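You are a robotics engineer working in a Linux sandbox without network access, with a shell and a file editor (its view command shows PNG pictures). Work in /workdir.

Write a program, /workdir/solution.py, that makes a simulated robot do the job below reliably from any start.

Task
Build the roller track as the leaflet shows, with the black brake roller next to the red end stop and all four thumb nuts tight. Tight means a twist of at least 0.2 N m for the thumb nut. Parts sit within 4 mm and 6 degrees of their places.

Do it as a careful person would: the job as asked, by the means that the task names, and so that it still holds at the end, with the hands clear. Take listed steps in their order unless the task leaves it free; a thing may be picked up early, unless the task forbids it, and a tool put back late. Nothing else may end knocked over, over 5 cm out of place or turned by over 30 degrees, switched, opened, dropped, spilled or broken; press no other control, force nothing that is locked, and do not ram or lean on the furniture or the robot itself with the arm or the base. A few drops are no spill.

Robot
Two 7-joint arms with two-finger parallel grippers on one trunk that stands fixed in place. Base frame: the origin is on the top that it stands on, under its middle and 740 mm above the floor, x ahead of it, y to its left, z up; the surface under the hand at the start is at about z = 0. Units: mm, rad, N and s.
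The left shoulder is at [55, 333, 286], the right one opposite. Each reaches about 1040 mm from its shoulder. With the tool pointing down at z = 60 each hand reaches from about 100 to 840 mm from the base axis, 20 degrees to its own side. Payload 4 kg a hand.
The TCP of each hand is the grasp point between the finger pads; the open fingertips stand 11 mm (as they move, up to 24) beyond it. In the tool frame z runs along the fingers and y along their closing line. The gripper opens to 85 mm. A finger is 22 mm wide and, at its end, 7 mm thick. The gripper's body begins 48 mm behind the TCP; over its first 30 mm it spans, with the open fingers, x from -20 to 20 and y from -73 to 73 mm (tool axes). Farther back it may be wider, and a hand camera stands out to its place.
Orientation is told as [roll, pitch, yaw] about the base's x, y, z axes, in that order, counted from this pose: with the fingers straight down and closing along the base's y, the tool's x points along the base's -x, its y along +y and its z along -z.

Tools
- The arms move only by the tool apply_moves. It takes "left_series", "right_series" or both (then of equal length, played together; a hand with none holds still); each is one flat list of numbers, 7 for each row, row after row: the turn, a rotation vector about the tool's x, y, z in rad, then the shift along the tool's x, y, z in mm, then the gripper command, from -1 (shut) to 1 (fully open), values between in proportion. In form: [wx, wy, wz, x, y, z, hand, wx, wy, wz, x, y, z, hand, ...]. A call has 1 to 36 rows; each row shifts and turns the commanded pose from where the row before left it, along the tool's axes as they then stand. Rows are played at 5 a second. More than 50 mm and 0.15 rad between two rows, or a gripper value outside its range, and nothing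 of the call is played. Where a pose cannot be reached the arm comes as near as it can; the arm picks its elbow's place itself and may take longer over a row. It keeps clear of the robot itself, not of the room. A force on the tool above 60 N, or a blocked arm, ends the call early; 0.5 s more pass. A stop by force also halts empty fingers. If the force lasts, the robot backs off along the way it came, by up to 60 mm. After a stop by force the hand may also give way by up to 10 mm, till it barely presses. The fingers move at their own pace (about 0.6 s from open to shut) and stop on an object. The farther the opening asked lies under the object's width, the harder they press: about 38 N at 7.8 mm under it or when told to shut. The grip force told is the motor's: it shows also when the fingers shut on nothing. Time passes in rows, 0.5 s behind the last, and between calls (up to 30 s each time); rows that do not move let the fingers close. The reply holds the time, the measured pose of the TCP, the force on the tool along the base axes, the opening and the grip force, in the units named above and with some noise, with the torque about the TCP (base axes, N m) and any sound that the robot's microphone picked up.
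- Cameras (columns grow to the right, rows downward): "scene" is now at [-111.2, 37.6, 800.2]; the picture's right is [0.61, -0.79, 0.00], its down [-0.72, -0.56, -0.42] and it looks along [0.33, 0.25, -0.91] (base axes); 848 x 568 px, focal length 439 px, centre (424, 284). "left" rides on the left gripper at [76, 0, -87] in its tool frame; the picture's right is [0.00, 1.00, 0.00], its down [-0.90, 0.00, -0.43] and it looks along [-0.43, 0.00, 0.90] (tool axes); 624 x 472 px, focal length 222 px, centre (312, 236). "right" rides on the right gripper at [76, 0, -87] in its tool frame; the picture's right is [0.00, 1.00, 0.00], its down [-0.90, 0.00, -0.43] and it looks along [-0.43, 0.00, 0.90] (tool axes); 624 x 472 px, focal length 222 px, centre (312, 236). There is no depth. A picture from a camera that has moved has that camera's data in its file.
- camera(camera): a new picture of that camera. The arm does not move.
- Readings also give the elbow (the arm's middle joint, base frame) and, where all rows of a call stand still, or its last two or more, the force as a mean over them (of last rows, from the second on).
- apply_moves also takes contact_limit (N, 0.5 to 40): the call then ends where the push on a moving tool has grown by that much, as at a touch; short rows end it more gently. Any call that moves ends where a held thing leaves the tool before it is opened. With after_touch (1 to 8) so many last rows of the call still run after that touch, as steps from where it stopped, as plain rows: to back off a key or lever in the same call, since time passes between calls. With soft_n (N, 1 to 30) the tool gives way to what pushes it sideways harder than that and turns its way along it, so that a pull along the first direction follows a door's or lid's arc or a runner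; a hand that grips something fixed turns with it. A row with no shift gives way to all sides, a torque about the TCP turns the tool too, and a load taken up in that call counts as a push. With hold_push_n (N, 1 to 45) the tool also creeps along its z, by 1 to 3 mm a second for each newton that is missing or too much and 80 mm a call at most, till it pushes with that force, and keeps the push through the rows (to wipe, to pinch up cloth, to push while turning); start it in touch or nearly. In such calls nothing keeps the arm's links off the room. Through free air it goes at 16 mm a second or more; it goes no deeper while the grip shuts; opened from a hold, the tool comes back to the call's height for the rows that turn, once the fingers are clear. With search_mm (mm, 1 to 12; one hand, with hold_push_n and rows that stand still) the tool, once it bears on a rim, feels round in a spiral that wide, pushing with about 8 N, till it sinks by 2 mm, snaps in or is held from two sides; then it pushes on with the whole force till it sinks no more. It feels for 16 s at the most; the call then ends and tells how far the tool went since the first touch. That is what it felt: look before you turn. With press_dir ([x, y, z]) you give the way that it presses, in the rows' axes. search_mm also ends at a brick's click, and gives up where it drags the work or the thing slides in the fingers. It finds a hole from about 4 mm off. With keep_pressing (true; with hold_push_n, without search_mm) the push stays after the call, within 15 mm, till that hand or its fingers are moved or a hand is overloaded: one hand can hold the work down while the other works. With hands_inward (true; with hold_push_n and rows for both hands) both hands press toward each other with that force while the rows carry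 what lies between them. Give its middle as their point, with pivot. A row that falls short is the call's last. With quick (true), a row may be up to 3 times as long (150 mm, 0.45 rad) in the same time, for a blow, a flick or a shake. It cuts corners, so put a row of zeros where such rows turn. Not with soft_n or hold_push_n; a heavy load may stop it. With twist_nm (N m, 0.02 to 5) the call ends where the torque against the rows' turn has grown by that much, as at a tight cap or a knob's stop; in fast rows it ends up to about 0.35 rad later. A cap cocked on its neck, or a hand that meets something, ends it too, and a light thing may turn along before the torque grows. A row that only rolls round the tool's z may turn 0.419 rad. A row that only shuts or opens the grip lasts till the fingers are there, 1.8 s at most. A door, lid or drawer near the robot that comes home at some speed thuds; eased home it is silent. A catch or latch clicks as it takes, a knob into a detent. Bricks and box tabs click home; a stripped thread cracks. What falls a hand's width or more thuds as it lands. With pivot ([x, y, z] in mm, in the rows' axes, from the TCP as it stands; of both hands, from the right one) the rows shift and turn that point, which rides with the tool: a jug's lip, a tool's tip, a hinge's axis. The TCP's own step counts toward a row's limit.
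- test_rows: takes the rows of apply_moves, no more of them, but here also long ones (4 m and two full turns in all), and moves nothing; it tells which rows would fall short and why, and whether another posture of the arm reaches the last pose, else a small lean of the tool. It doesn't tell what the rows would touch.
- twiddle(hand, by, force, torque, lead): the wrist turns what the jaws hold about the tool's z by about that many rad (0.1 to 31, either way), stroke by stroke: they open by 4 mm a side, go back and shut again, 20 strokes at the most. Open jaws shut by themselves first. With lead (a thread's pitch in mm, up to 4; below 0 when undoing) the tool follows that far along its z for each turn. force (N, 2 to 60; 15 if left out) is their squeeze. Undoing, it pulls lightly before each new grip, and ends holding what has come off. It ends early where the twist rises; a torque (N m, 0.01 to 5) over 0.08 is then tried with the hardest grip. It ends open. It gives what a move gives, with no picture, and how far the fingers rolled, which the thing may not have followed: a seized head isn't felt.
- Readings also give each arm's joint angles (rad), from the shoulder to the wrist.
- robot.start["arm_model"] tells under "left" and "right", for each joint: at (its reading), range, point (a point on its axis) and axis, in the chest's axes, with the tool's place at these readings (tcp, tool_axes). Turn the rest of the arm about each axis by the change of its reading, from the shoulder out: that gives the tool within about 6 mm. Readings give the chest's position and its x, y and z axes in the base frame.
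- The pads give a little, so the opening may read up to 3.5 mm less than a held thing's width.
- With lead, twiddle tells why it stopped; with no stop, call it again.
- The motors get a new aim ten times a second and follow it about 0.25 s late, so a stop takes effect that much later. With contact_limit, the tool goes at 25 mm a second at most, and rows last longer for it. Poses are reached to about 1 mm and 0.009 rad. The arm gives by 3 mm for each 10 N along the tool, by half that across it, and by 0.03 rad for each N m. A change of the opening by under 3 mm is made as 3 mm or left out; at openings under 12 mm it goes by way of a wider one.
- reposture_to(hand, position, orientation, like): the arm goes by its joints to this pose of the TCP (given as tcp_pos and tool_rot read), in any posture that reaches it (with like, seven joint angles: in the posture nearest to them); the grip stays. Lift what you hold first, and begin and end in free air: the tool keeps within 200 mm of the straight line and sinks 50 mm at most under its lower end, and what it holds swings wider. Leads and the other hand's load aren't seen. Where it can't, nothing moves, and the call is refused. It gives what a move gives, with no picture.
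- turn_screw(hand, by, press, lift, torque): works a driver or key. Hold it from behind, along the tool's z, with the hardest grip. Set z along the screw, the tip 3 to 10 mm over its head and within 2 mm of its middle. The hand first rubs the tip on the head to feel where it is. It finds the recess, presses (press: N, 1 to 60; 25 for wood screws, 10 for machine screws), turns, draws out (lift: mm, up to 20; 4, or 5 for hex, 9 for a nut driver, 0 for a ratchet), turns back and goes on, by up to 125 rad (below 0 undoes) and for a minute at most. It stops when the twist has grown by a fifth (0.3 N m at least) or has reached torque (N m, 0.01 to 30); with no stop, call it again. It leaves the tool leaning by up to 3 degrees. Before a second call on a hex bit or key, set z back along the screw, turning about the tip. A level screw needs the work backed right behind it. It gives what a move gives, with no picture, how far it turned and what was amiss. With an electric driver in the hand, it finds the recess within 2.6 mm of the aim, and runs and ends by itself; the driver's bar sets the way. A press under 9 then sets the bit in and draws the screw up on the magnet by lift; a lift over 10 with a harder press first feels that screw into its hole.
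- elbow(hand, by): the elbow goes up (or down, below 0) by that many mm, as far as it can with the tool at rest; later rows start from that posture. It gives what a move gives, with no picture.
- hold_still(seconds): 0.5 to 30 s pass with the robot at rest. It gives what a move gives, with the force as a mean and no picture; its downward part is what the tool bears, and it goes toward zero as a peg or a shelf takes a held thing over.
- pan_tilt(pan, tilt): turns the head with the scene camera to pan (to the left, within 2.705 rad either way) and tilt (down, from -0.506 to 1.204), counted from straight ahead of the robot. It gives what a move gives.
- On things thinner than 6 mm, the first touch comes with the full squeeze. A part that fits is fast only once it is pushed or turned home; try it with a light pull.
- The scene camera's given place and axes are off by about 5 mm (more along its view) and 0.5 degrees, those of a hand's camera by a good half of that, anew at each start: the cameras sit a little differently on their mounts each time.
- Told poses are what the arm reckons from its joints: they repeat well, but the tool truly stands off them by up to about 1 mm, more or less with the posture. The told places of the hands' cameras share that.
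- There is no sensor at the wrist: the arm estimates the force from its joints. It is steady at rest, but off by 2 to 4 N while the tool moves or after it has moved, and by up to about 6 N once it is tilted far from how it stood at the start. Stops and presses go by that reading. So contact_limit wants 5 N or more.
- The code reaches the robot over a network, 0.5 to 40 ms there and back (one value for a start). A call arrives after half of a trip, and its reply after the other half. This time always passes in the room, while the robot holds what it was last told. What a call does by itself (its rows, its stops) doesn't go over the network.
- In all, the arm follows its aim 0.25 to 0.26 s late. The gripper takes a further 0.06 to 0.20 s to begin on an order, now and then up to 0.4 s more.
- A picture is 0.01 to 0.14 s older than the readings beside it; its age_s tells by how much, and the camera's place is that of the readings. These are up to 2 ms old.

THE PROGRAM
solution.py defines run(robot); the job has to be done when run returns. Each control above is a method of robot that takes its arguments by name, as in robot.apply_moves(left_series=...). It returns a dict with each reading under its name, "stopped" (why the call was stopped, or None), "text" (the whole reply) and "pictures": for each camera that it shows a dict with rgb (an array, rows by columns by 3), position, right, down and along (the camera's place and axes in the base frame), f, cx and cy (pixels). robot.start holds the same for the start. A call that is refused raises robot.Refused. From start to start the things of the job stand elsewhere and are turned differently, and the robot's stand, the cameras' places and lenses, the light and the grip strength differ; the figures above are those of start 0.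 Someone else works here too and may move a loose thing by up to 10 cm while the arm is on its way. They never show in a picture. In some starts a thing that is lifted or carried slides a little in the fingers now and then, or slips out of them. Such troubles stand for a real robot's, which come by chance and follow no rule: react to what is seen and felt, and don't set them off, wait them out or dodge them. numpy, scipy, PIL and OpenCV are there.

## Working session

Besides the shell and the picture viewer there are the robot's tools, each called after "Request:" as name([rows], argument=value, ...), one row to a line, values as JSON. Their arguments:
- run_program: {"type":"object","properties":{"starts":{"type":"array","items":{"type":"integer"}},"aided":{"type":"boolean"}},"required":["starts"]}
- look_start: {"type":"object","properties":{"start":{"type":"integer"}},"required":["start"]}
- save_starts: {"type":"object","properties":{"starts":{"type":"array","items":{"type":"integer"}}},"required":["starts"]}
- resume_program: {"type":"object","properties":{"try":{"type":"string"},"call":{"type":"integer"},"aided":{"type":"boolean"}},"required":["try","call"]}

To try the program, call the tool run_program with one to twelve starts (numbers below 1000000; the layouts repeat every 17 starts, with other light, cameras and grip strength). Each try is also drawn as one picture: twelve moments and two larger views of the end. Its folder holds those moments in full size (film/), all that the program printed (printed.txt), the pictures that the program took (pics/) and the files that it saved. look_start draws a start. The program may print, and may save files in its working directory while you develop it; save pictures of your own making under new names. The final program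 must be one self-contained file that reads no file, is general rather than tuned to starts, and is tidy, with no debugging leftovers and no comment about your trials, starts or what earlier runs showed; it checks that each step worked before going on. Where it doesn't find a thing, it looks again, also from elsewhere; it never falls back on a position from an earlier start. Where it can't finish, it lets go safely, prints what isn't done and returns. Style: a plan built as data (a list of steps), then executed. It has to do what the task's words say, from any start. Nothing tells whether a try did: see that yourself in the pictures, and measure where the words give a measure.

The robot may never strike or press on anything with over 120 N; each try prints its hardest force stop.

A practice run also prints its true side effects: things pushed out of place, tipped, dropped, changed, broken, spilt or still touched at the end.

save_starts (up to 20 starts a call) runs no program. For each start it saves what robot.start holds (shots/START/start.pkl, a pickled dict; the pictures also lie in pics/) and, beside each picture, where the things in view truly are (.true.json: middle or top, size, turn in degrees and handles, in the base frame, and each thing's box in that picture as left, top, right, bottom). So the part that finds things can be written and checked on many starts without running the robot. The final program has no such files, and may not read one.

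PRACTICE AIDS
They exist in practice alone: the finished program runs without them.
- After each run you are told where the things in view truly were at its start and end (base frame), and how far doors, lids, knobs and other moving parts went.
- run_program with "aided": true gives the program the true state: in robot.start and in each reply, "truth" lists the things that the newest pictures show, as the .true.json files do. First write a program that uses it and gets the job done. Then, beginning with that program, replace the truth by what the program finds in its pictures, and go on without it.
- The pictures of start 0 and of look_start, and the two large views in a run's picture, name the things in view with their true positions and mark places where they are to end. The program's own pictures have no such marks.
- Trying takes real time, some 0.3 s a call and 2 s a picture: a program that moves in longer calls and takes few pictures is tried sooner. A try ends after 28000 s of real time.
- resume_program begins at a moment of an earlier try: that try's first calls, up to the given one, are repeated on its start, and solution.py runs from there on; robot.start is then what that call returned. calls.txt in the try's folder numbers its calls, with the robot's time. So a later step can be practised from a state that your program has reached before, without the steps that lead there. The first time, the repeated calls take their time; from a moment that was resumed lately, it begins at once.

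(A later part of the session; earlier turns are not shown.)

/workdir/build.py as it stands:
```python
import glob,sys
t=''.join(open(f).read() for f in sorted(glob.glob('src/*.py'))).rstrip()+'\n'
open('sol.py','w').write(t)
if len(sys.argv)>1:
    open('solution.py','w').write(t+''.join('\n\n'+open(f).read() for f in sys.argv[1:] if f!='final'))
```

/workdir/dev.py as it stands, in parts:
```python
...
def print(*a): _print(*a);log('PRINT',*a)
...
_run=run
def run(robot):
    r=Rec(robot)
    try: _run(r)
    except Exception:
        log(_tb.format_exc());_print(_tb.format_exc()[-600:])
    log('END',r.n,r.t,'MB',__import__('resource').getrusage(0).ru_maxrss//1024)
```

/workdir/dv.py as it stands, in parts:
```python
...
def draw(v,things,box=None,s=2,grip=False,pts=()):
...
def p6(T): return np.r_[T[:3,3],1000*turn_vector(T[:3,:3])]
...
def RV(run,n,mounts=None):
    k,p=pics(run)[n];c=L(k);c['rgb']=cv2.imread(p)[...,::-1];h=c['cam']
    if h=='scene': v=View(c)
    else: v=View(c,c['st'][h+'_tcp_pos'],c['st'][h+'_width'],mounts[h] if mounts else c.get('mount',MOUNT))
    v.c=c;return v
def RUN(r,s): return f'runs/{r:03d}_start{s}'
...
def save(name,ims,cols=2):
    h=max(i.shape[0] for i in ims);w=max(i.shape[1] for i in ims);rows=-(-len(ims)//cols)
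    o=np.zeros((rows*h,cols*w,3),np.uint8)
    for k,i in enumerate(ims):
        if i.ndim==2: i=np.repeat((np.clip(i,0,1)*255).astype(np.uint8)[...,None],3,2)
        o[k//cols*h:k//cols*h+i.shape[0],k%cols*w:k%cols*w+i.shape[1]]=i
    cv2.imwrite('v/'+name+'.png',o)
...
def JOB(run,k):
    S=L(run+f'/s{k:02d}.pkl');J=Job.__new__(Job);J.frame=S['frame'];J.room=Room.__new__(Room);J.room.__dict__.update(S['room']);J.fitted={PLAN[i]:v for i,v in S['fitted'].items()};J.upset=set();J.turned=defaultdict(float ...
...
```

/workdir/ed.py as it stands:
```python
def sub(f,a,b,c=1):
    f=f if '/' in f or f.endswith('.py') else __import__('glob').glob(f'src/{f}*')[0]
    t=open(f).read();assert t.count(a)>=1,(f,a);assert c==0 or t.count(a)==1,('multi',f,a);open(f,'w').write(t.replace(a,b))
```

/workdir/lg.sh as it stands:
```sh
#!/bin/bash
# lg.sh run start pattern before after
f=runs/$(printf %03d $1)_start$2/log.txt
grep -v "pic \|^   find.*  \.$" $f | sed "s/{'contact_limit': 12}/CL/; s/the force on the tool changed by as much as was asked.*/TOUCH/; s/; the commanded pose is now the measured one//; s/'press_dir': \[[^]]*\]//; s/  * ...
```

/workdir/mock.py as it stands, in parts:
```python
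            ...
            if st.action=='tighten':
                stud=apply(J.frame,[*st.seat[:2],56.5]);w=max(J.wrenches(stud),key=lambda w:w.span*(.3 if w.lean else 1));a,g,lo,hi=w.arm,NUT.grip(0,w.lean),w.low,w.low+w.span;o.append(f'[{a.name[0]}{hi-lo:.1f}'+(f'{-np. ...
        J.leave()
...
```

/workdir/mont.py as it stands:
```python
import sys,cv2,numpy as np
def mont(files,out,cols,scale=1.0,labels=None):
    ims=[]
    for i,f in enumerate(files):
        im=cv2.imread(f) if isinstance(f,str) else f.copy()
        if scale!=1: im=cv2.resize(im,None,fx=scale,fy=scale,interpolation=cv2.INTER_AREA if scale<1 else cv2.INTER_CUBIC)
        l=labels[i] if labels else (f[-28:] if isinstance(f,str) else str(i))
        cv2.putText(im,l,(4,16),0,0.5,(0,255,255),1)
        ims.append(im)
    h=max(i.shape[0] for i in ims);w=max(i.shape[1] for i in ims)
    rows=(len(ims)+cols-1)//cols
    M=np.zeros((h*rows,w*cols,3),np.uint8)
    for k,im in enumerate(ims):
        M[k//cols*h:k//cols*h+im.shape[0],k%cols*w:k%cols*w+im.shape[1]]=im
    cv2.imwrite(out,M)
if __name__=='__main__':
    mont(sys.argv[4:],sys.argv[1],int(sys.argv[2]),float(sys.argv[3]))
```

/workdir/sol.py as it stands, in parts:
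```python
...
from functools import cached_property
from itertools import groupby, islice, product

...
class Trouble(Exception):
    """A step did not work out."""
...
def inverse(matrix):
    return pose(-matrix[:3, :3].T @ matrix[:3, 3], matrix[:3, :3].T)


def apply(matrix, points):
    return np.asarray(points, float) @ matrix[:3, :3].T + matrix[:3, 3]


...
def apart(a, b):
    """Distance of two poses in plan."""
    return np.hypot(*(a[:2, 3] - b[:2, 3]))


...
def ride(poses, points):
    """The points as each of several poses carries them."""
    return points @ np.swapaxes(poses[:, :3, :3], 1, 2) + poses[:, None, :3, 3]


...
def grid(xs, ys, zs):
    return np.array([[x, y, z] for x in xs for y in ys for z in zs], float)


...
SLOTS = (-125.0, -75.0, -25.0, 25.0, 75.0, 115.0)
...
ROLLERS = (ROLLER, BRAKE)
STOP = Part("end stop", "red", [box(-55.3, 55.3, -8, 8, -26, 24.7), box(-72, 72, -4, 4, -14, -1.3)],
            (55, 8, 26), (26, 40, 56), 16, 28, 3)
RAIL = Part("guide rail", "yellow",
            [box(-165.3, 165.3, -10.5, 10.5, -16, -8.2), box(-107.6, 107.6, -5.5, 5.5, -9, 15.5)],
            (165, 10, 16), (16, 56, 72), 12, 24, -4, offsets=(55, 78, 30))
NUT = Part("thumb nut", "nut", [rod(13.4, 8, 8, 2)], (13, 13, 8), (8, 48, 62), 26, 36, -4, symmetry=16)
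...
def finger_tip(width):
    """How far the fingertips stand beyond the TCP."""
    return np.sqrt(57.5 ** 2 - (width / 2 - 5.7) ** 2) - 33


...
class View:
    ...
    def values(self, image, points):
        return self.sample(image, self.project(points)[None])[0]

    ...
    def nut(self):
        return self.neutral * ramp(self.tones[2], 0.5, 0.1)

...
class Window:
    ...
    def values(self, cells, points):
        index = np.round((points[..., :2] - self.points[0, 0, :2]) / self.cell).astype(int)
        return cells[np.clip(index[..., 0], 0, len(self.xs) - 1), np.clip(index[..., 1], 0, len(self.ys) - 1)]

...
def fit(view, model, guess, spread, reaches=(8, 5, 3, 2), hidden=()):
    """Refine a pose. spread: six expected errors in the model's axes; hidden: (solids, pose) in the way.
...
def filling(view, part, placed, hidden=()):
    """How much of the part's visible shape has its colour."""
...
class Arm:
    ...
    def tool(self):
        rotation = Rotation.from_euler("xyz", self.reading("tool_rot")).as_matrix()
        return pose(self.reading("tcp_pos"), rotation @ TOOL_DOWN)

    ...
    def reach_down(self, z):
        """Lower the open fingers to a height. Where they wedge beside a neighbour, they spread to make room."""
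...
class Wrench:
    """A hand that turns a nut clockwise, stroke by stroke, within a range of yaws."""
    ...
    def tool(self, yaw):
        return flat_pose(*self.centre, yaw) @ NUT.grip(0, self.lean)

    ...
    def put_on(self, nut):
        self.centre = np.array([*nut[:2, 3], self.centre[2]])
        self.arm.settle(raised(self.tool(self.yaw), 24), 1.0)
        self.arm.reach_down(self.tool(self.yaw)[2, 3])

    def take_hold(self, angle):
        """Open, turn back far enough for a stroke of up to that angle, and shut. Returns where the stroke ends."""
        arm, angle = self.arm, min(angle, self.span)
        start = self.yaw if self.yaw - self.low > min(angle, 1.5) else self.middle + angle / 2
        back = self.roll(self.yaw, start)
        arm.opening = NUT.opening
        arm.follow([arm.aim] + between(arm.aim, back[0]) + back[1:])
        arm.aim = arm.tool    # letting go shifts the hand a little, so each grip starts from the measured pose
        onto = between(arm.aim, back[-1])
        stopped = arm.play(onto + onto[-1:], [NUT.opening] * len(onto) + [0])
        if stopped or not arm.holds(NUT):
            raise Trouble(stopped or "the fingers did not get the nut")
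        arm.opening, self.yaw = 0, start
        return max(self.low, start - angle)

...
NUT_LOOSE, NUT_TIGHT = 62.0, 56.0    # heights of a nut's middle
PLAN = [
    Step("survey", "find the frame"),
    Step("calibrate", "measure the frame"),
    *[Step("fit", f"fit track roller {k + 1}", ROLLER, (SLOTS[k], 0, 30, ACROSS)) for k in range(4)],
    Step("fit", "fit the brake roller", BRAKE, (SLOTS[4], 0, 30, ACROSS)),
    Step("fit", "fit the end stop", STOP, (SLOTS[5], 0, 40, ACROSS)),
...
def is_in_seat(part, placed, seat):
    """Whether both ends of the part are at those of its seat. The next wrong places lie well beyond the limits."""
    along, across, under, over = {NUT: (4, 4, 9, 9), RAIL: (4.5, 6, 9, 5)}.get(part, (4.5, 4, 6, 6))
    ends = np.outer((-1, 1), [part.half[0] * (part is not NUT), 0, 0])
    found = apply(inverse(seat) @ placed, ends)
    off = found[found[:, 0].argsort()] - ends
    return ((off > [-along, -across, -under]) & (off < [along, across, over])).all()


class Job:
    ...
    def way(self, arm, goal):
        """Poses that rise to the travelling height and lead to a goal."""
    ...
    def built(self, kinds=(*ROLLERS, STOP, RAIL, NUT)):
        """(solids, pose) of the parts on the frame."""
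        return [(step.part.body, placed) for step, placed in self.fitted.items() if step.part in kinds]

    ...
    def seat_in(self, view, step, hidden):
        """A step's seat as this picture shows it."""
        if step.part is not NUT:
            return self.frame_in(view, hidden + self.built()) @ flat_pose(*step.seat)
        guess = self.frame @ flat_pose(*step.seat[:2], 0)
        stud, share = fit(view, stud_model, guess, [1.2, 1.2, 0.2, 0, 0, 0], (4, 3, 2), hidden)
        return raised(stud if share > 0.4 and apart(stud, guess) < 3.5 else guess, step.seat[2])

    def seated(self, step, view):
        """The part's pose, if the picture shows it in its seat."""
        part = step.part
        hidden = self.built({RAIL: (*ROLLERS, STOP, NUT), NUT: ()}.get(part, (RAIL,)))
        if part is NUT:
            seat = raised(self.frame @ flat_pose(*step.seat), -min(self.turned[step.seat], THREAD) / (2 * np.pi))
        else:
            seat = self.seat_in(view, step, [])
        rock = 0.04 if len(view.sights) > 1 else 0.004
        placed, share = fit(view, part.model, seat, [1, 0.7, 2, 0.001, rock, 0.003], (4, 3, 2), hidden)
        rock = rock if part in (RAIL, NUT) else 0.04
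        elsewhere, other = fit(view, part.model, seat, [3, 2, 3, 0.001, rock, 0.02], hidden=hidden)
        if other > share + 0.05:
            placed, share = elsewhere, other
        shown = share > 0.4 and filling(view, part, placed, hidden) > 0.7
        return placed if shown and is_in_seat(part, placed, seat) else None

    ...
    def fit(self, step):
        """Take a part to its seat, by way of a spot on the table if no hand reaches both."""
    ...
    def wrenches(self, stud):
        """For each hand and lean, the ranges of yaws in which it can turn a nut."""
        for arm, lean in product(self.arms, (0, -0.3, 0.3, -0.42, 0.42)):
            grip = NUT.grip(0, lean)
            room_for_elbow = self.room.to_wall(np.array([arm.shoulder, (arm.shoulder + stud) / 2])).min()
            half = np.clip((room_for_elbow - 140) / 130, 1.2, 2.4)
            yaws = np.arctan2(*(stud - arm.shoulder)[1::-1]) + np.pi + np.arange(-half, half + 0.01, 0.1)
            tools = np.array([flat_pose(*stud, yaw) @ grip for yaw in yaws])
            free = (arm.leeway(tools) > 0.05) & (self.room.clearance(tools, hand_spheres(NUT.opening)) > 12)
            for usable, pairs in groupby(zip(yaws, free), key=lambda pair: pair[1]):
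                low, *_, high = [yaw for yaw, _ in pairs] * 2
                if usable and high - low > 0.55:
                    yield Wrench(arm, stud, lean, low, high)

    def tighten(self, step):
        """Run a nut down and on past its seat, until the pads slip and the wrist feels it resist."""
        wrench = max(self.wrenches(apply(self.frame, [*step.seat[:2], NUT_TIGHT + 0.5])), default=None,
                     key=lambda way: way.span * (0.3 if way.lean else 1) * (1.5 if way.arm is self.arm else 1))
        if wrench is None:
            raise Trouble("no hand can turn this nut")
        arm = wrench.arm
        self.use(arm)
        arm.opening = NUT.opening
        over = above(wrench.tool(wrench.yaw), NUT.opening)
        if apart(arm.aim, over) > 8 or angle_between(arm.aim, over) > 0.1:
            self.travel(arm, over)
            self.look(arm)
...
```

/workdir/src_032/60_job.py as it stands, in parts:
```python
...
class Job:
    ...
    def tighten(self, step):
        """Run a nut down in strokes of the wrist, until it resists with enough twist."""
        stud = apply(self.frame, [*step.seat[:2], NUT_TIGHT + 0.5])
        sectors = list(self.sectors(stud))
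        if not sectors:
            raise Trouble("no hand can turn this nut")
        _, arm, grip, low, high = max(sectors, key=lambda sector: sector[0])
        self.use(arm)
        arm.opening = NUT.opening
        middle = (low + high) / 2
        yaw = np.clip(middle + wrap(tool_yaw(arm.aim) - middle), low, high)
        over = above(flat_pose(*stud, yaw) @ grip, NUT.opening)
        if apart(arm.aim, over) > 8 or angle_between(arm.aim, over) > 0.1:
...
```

View /workdir/v/a.png

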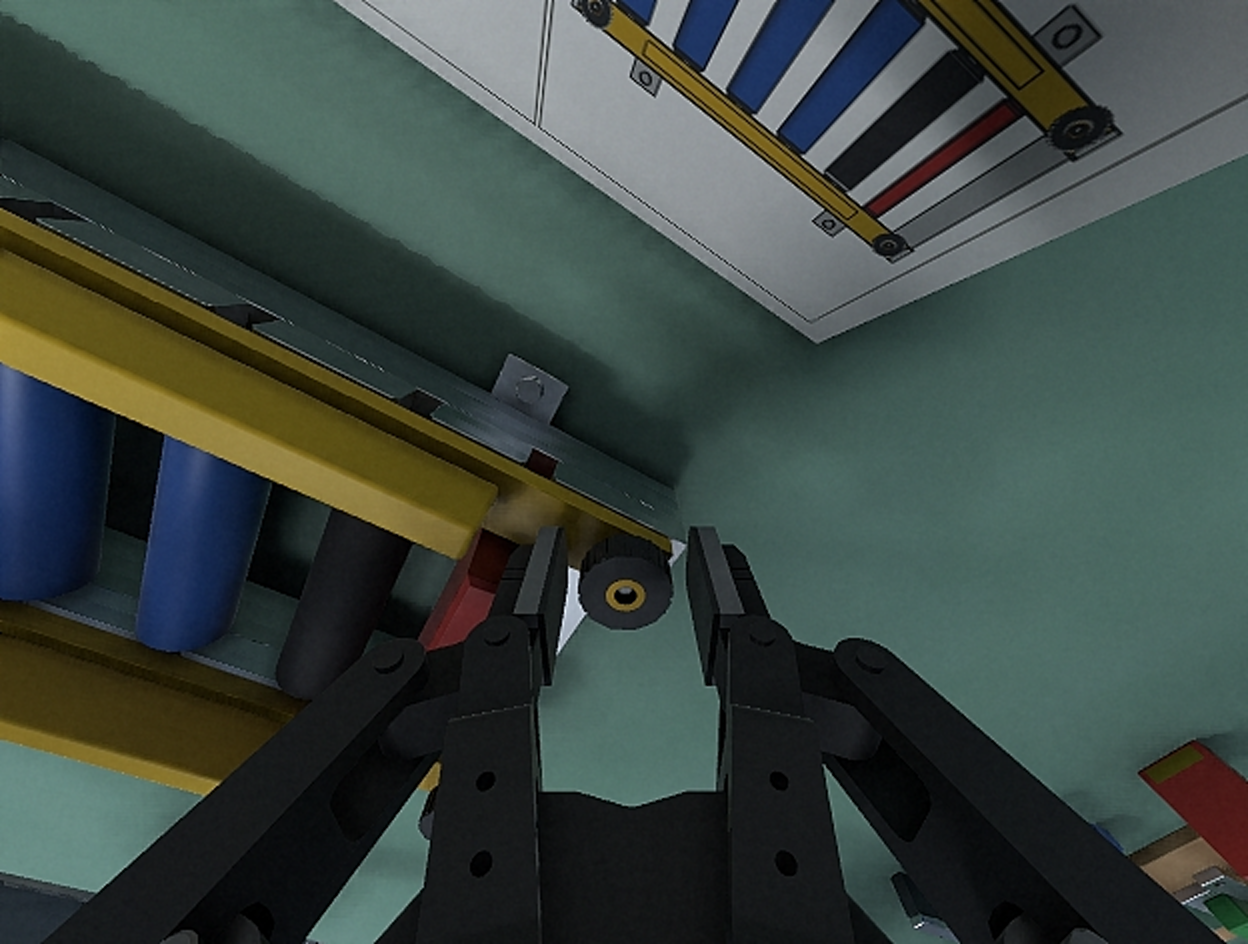

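View /workdir/runs/036_start27/film.png

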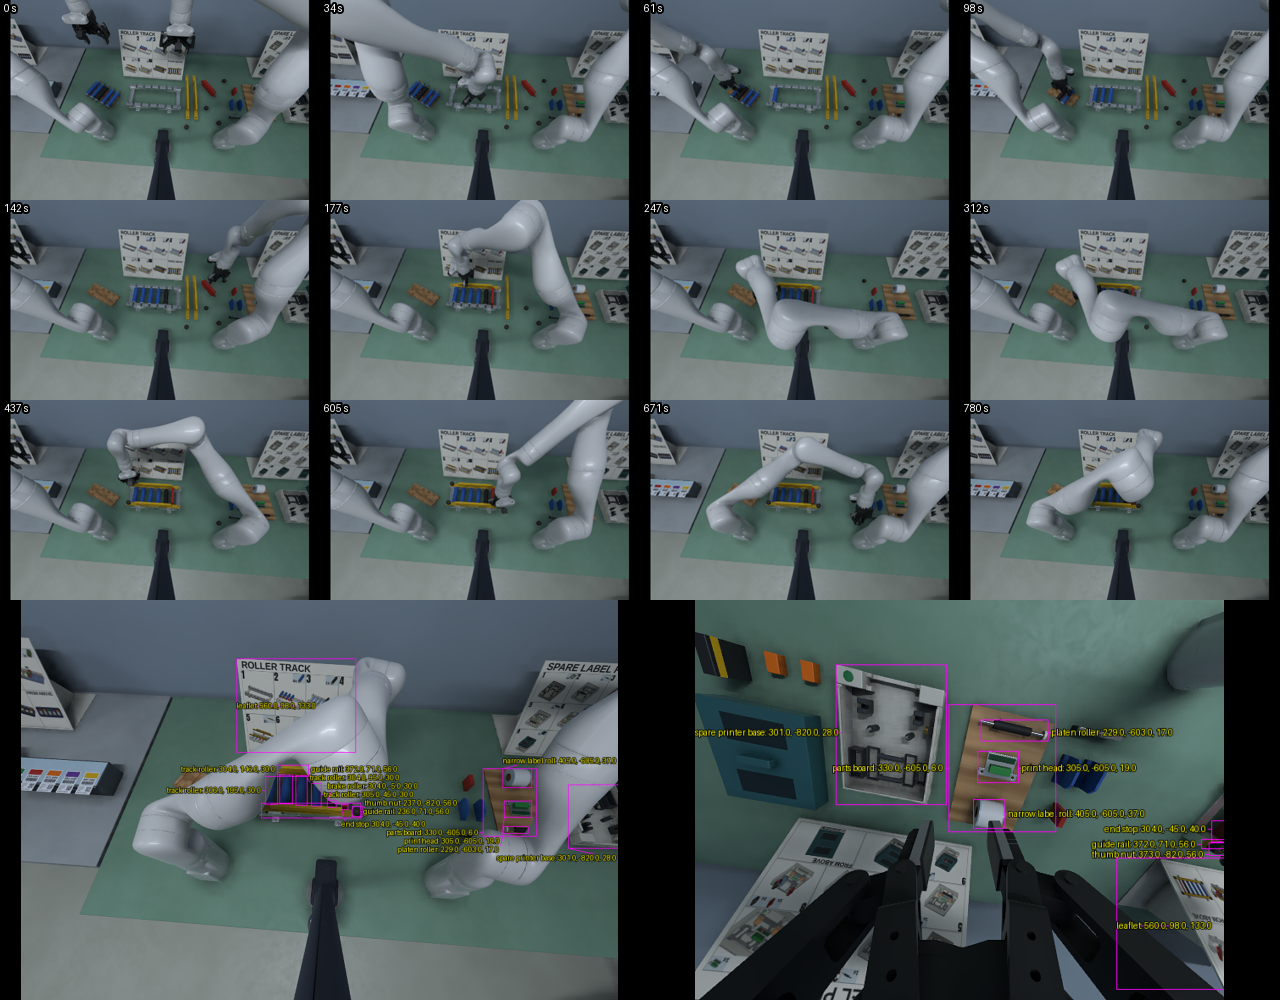

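```bash
cd /workdir && python3 - <<'E'
from dv import *
run=RUN(35,59)
J=JOB(run,8);ims=[]
for a,b in ((137,139),(146,148)):
    v=RV(run,a);v2=RV(run,b)
    st=PLAN[8]
    v.sights.append(v2)
    seat=J.seat_in(v,st,[]);hidden=J.built((*ROLLERS,STOP,NUT))
    part=RAIL
    for sp,re_ in (([1,0.7,2,.001,.04,.003],(4,3,2)),([3,2,3,.001,.04,.02],(8,5,3,2))):
        p,s=fit(v,part.model,seat,sp,re_,hidden);print(p6(inverse(seat)@p),s,filling(v,part,p,hidden),is_in_seat(part,p,seat))
        if a==137: ims+=[draw(x,[(part.solids,p)],s=2,box=(200,0,500,420)) for x in (v,v2)]
save('a',ims,4)
E
W=200 ./lg.sh 35 59 "not in its seat" 0 45 | tail -32
```

```text
[ 1.02 -0.75 -1.34  0.01  2.98 -1.06] 0.7336448598130841 0.9355124831199646 True
[  1.47  -2.07  -5.2    0.02  35.27 -12.01] 0.7864077669902912 0.9385152459144592 False
[ 0.97 -0.79 -1.28  0.02  3.53 -1.03] 0.7053140096618358 0.935822606086731 True
[  1.2   -2.1   -5.     0.02  29.75 -10.91] 0.8274111675126904 0.9399223923683167 False
 [153 l 1 t=189.9] [372.2 325.1 76.1] w 12.0 38.1 F [1.4 0.7 0.5] Tz 0.06 q [-0.2 0.5 -0.3 -1.9] 
 measure_load [-55.5 0.1 20.4 -0. 1.4 1.2] change [-0.1 0.1 1.4] err [ 0.4 -0.5 -0.3] 0.0
 [155 l 3 t=191.2] CL [372.5 326. 87.4] w 12.0 38.2 F [0.1 1.5 0.3] Tz -0.04 q [-0.2 0.4 -0.3 -1.9] 
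 [156 l 5 t=192.7] [349.7 326.6 120.2] w 12.0 38.5 F [ 1.1 0.9 -1.2] Tz 0.01 q [-0.3 0.3 -0.4 -1.8] 
 measure_load [-55.4 0. 20.6 0. 2.2 1.8] change [-0.1 -0.2 0.8] err [-0.2 -0.8 -0.4] 0.0
 seat_in [ 0.2 -0.3 0.2 0. 0. -0.9]
 [158 l 1 t=193.6] [373.4 326.5 103.2] w 12.0 38.9 F [0.2 0.3 0.5] Tz -0.1 q [-0.3 0.4 -0.3 -1.8] 
 [159 l 3 t=194.7] [372.5 325.8 105.6] w 12.0 38.7 F [ 0.9 0.6 -0.2] Tz -0.02 q [-0.3 0.4 -0.3 -1.8] 
 [160 l 7 t=197.0] CL [373.2 325.7 78.3] w 12.0 39.1 F [-0.1 -0.3 -0.1] Tz 0.03 q [-0.2 0.4 -0.3 -1.8] stopped in row 7 (left hand): TOUCH
 [161 l 12 t=199.9] {'hold_push_n': 8, } [372.9 325.9 76. ] w 12.0 39.1 F [ 0. -1. 5.7] Tz 0.14 q [-0.2 0.5 -0.3 -1.9] 
 [162 l 1 t=201.3] [372.8 325.7 75.9] w 23.9 0.0 F [ 0. -0.5 0.6] Tz 0.11 q [-0.2 0.5 -0.3 -1.9] 
 [163 l 2 t=202.2] [373.5 325.5 109.4] w 23.9 0.2 F [0.8 2.2 0.9] Tz 0.01 q [-0.3 0.4 -0.3 -1.8] 
 [165 l 3 t=203.4] [443.2 326.1 122.9] w 23.9 0.1 F [-0.2 0.3 0.5] Tz -0.04 q [-0.2 0.5 -0.3 -1.8] 
 [167 l 3 t=204.6] [372.8 325.7 108.5] w 23.9 0.1 F [ 1.5 -1.2 1.2] Tz 0.03 q [-0.3 0.4 -0.3 -1.8] 
 seat_in [ 0.4 -0.2 0.2 0. 0. -0.7]
 seated fit guide rail 1 [ 0.5 -0.1 0.6 0. -1.5 1.4] err [ 0.2 -1. 0.6] 0.1
== 9 fit guide rail 2 call 167 t=204.6 cpu=15
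 find guide rail 0.82 [237.3 52.2 15.1 2.4 -0. ] err [-3.7 1.2 -0.9] 0.4 .
 choose left -0.76 [ 237.3 52.2 15.1 -177.6 0. ] lean -0.4 off -62 relay False
 [169 l 13 t=212.6] [299.4 54.7 108.4] w 23.9 0.1 F [0.8 0.2 1.7] Tz -0.01 q [ 0.1 0.8 -0.8 -1.1] 
 [171 l 4 t=213.9] [303.8 -55.5 124.2] w 23.9 0.1 F [1.2 0.5 1.6] Tz -0.23 q [ 0.4 0.9 -0.8 -1.2] 
 [173 l 4 t=215.3] [299.2 55. 109. ] w 23.9 0.0 F [ 1.1 -1.4 0.1] Tz -0.12 q [ 0.1 0.8 -0.9 -1.1] 
 find guide rail 0.80 [240.7 51.3 16.4 2.5 -0. ] err [-0.3 0.3 0.4] 0.5 .
 choose left -1.05 [ 240.7 51.3 16.4 -177.5 0. ] lean -0.4 off -62 relay False
 [175 l 2 t=217.5] [302.5 54. 68.7] w 23.9 0.2 F [ 0.3 -1.3 1.5] Tz -0.16 q [ 0.1 0.9 -0.8 -1.1] 
 [176 l 6 t=219.2] CL [301.9 54. 39.2] w 23.9 0.0 F [-1.8 0.7 1.9] Tz -0.13 q [ 0.2 0.9 -0.8 -1.1] 
 [177 l 1 t=220.3] [302.2 53.8 39.1] w 12.0 38.6 F [-1.5 0. 1.8] Tz -0.1 q [ 0.2 0.9 -0.8 -1.1] 
 measure_load [-47.6 0.2 45.2 0.3 403.5 1.1] change [0.1 0.1 3.5] err [-0.4 -0. 0.5] 0.3
 [179 l 18 t=224.6] [261.7 209. 122.9] w 12.0 38.6 F [ 0.9 0.8 -1.1] Tz 0.15 q [ 0.1 0.7 -1.2 -0.2] 
 measure_load [-47.4 0.2 45.7 0.5 402.4 -0. ] change [-0. -0.5 -1.2] err [-0.6 0.4 0.2] -0.0
 seat_in [-0. -0.8 -0.2 0. 0. 1. ]
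 [181 l 1 t=225.4] [236.5 209.6 106.3] w 12.0 39.0 F [ 1.8 1. -0.1] Tz 0.25 q [ 0.1 0.7 -1.1 -0.3] 
```

View /workdir/v/a.png

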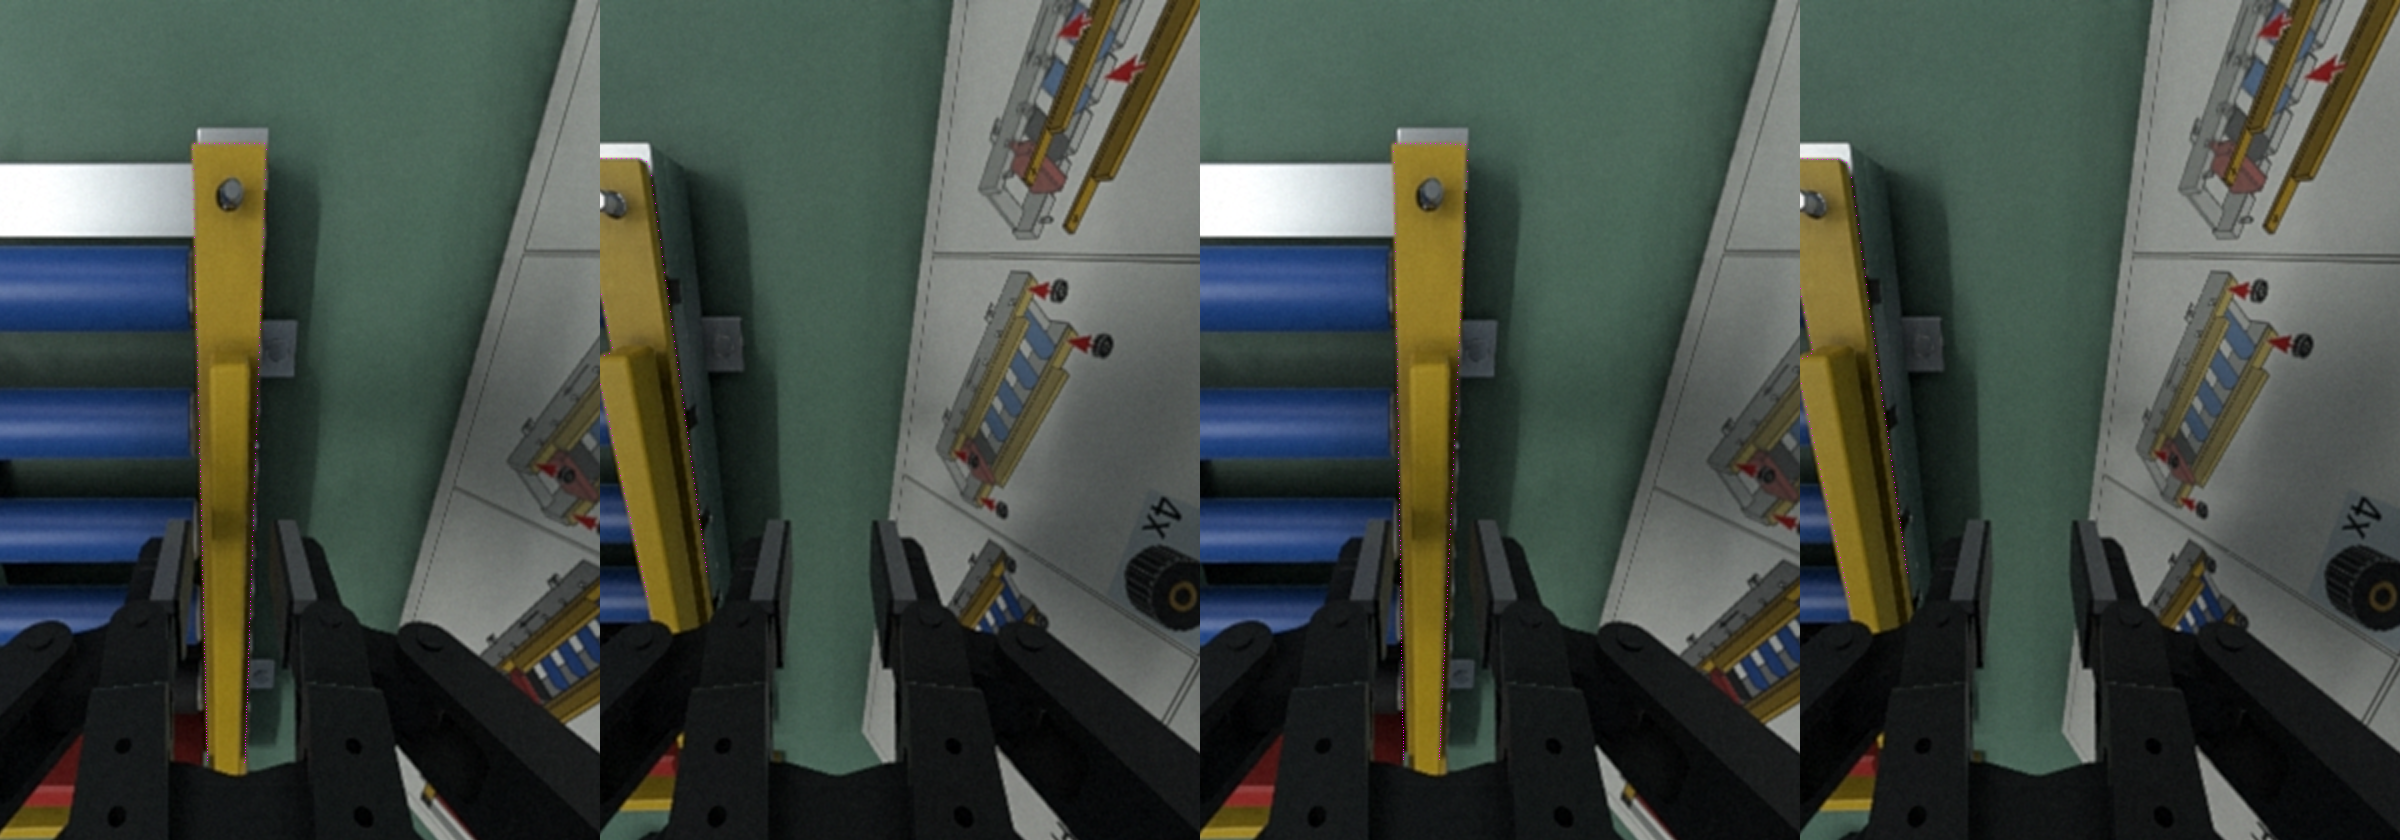

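```bash
cd /workdir && python3 - <<'E'
from ed import sub
sub('60','RAIL: (4.5, 6, 9, 5)','RAIL: (4.5, 6, 15, 5)')
sub('60','if other > share + 0.05:\n            placed, share = elsewhere','if other > share + (0.15 if part is RAIL else 0.05):\n            placed, share = elsewhere')
sub('60','''        """For each hand and lean, the ranges of yaws in which it can turn a nut."""
''','''        """For each hand and lean, the ranges of yaws in which it can turn a nut, each with its worth."""
        backs = grid((-7, 0, 7), np.array([-1, 1]) * (NUT.opening / 2 + 15), [finger_tip(NUT.opening) - 6])
''')
sub('60','''            for usable, pairs in groupby(zip(yaws, free), key=lambda pair: pair[1]):
                low, *_, high = [yaw for yaw, _ in pairs] * 2
                if usable and high - low > 0.55:
                    yield Wrench(arm, stud, lean, low, high)
''','''            x, y, _ = ride(inverse(self.frame) @ tools, backs).T
            past_stop = ((np.abs(x - SLOTS[5]) > STOP.half[1] + 3) | (np.abs(y) > STOP.half[0] + 3)).all(0)
            worth = (0.3 if lean else 1) * (1.5 if arm is self.arm else 1)
            for usable, share in ((free & past_stop, 1), (free, 0.05)):    # open fingers can brush the end stop
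                for low, high in stretches(yaws, usable):
                    if high - low > 0.55:
                        yield share * worth * (high - low), Wrench(arm, stud, lean, low, high)
''')
sub('60','''        wrench = max(self.wrenches(apply(self.frame, [*step.seat[:2], NUT_TIGHT + 0.5])), default=None,
                     key=lambda way: way.span * (0.3 if way.lean else 1) * (1.5 if way.arm is self.arm else 1))
''','''        stud = apply(self.frame, [*step.seat[:2], NUT_TIGHT + 0.5])
        _, wrench = max(self.wrenches(stud), key=lambda way: way[0], default=(0, None))
''')
sub('60','''def run(robot):''','''def stretches(values, chosen):
    """The first and the last value of each unbroken run of chosen ones."""
    changes = np.flatnonzero(np.diff(np.concatenate([[0], chosen, [0]])))
    return zip(values[changes[::2]], values[changes[1::2] - 1])


def run(robot):''')
sub('10','groupby, islice','islice')
sub('50','''        self.arm.reach_down(self.tool(self.yaw)[2, 3])
''','''        self.arm.reach_down(self.tool(self.yaw)[2, 3])
        self.arm.aim = self.arm.tool
''')
sub('50','''        arm.aim = arm.tool    # letting go''','''        if apart(arm.tool, back[-1]) > 6:
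            raise Trouble("the fingers caught on something")
        arm.aim = arm.tool    # letting go''')
sub('mock.py',"w=max(J.wrenches(stud),key=lambda w:w.span*(.3 if w.lean else 1))","w=max(J.wrenches(stud),key=lambda w:w[0])[1]")
E
python3 build.py dev.py; python3 mock.py | sed 's/.*guL/ /; s/.*guR/ /'
```

```text
 -0.4(2.1) thL [l4.8] thL [l4.8] thL-0.2 [r2.2] thR-0.4 [r2.2] | rows 719 gap 26 top 141 2s
  thR [r4.8] thR-0.2 [r4.8] thR-0.4 [l2.2] th missing [l2.2] | rows 706 gap 26 top 139 2s
 -0.2 thL-0.2 [l2.8-0.4] thL [l4.8] thL+0.2 [l2.2] thR(2.7) [r2.2] | rows 715 gap 7 top 139 2s
 -0.2 thR [r4.8] thR-0.2 [r4.8] thL-0.4(2.5) [l2.2] thL-0.4(2.7) [l2.3] | rows 733 gap 24 top 139 2s
 -0.2 thL [l4.8] thL [l4.8] thL-0.4 [r2.2] thR-0.2 [r2.2] | rows 685 gap 35 top 141 2s
 -0.2(2.7) thL [l4.8] thL [l4.8] thL-0.4 [r1.3+0.4] thR-0.2 [r2.2] | rows 704 gap 16 top 141 2s
  thL [l4.8] thL [l4.8] thR-0.2 [r1.1+0.4] thR-0.4 [r2.3] | rows 713 gap 41 top 141 2s
  thL-0.4 [r4.8] thR+0.2 [l4.8] thL [l2.2] thL-0.4 [l2.2] | rows 725 gap 28 top 139 2s
 -0.4 thL-0.2 [l3.0-0.4] thL [l4.8] thL [l2.2] thL+0.2 [l2.2] | rows 637 gap 16 top 139 2s
  thL-0.2 [r4.8] thR [r2.6] thR-0.2 [r2.2] thL-0.4(2.3) [l2.3] | rows 770 gap 17 top 139 2s
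  thL-0.2 [r4.8] thR [r4.8] thR-0.2 [r2.2] thL-0.4(2.6) [l2.3] | rows 680 gap 23 top 139 2s
  thL-0.4 [r4.8] thL-0.2(2.1) [l4.8] thL+0.4 [l2.2] thL-0.4 [l2.3] | rows 689 gap 29 top 139 2s
  thL-0.2 [l4.8] thL-0.4 [l4.8] thL-0.4 [r2.2] thR+0.4 [l2.3] | rows 717 gap 29 top 139 2s
 -0.2 thR-0.2 [r4.8] thL-0.4(2.6) [l4.8] thL-0.4 [l2.3] thL-0.4(2.1) [l2.2] | rows 761 gap 27 top 139 2s
 -0.2 thR-0.2 [r4.8] thR [r4.8] thR [r2.2] thR [r2.3] | rows 630 gap 21 top 139 2s
 -0.2 thR [r3.3] thR [r4.8] thR [r2.1] thR [r2.2] | rows 675 gap 18 top 139 2s
  thR [r4.8] thR-0.4 [r4.8] thR-0.4 [l2.2] thL-0.4(2.4) [l2.3] | rows 763 gap 22 top 139 2s
```

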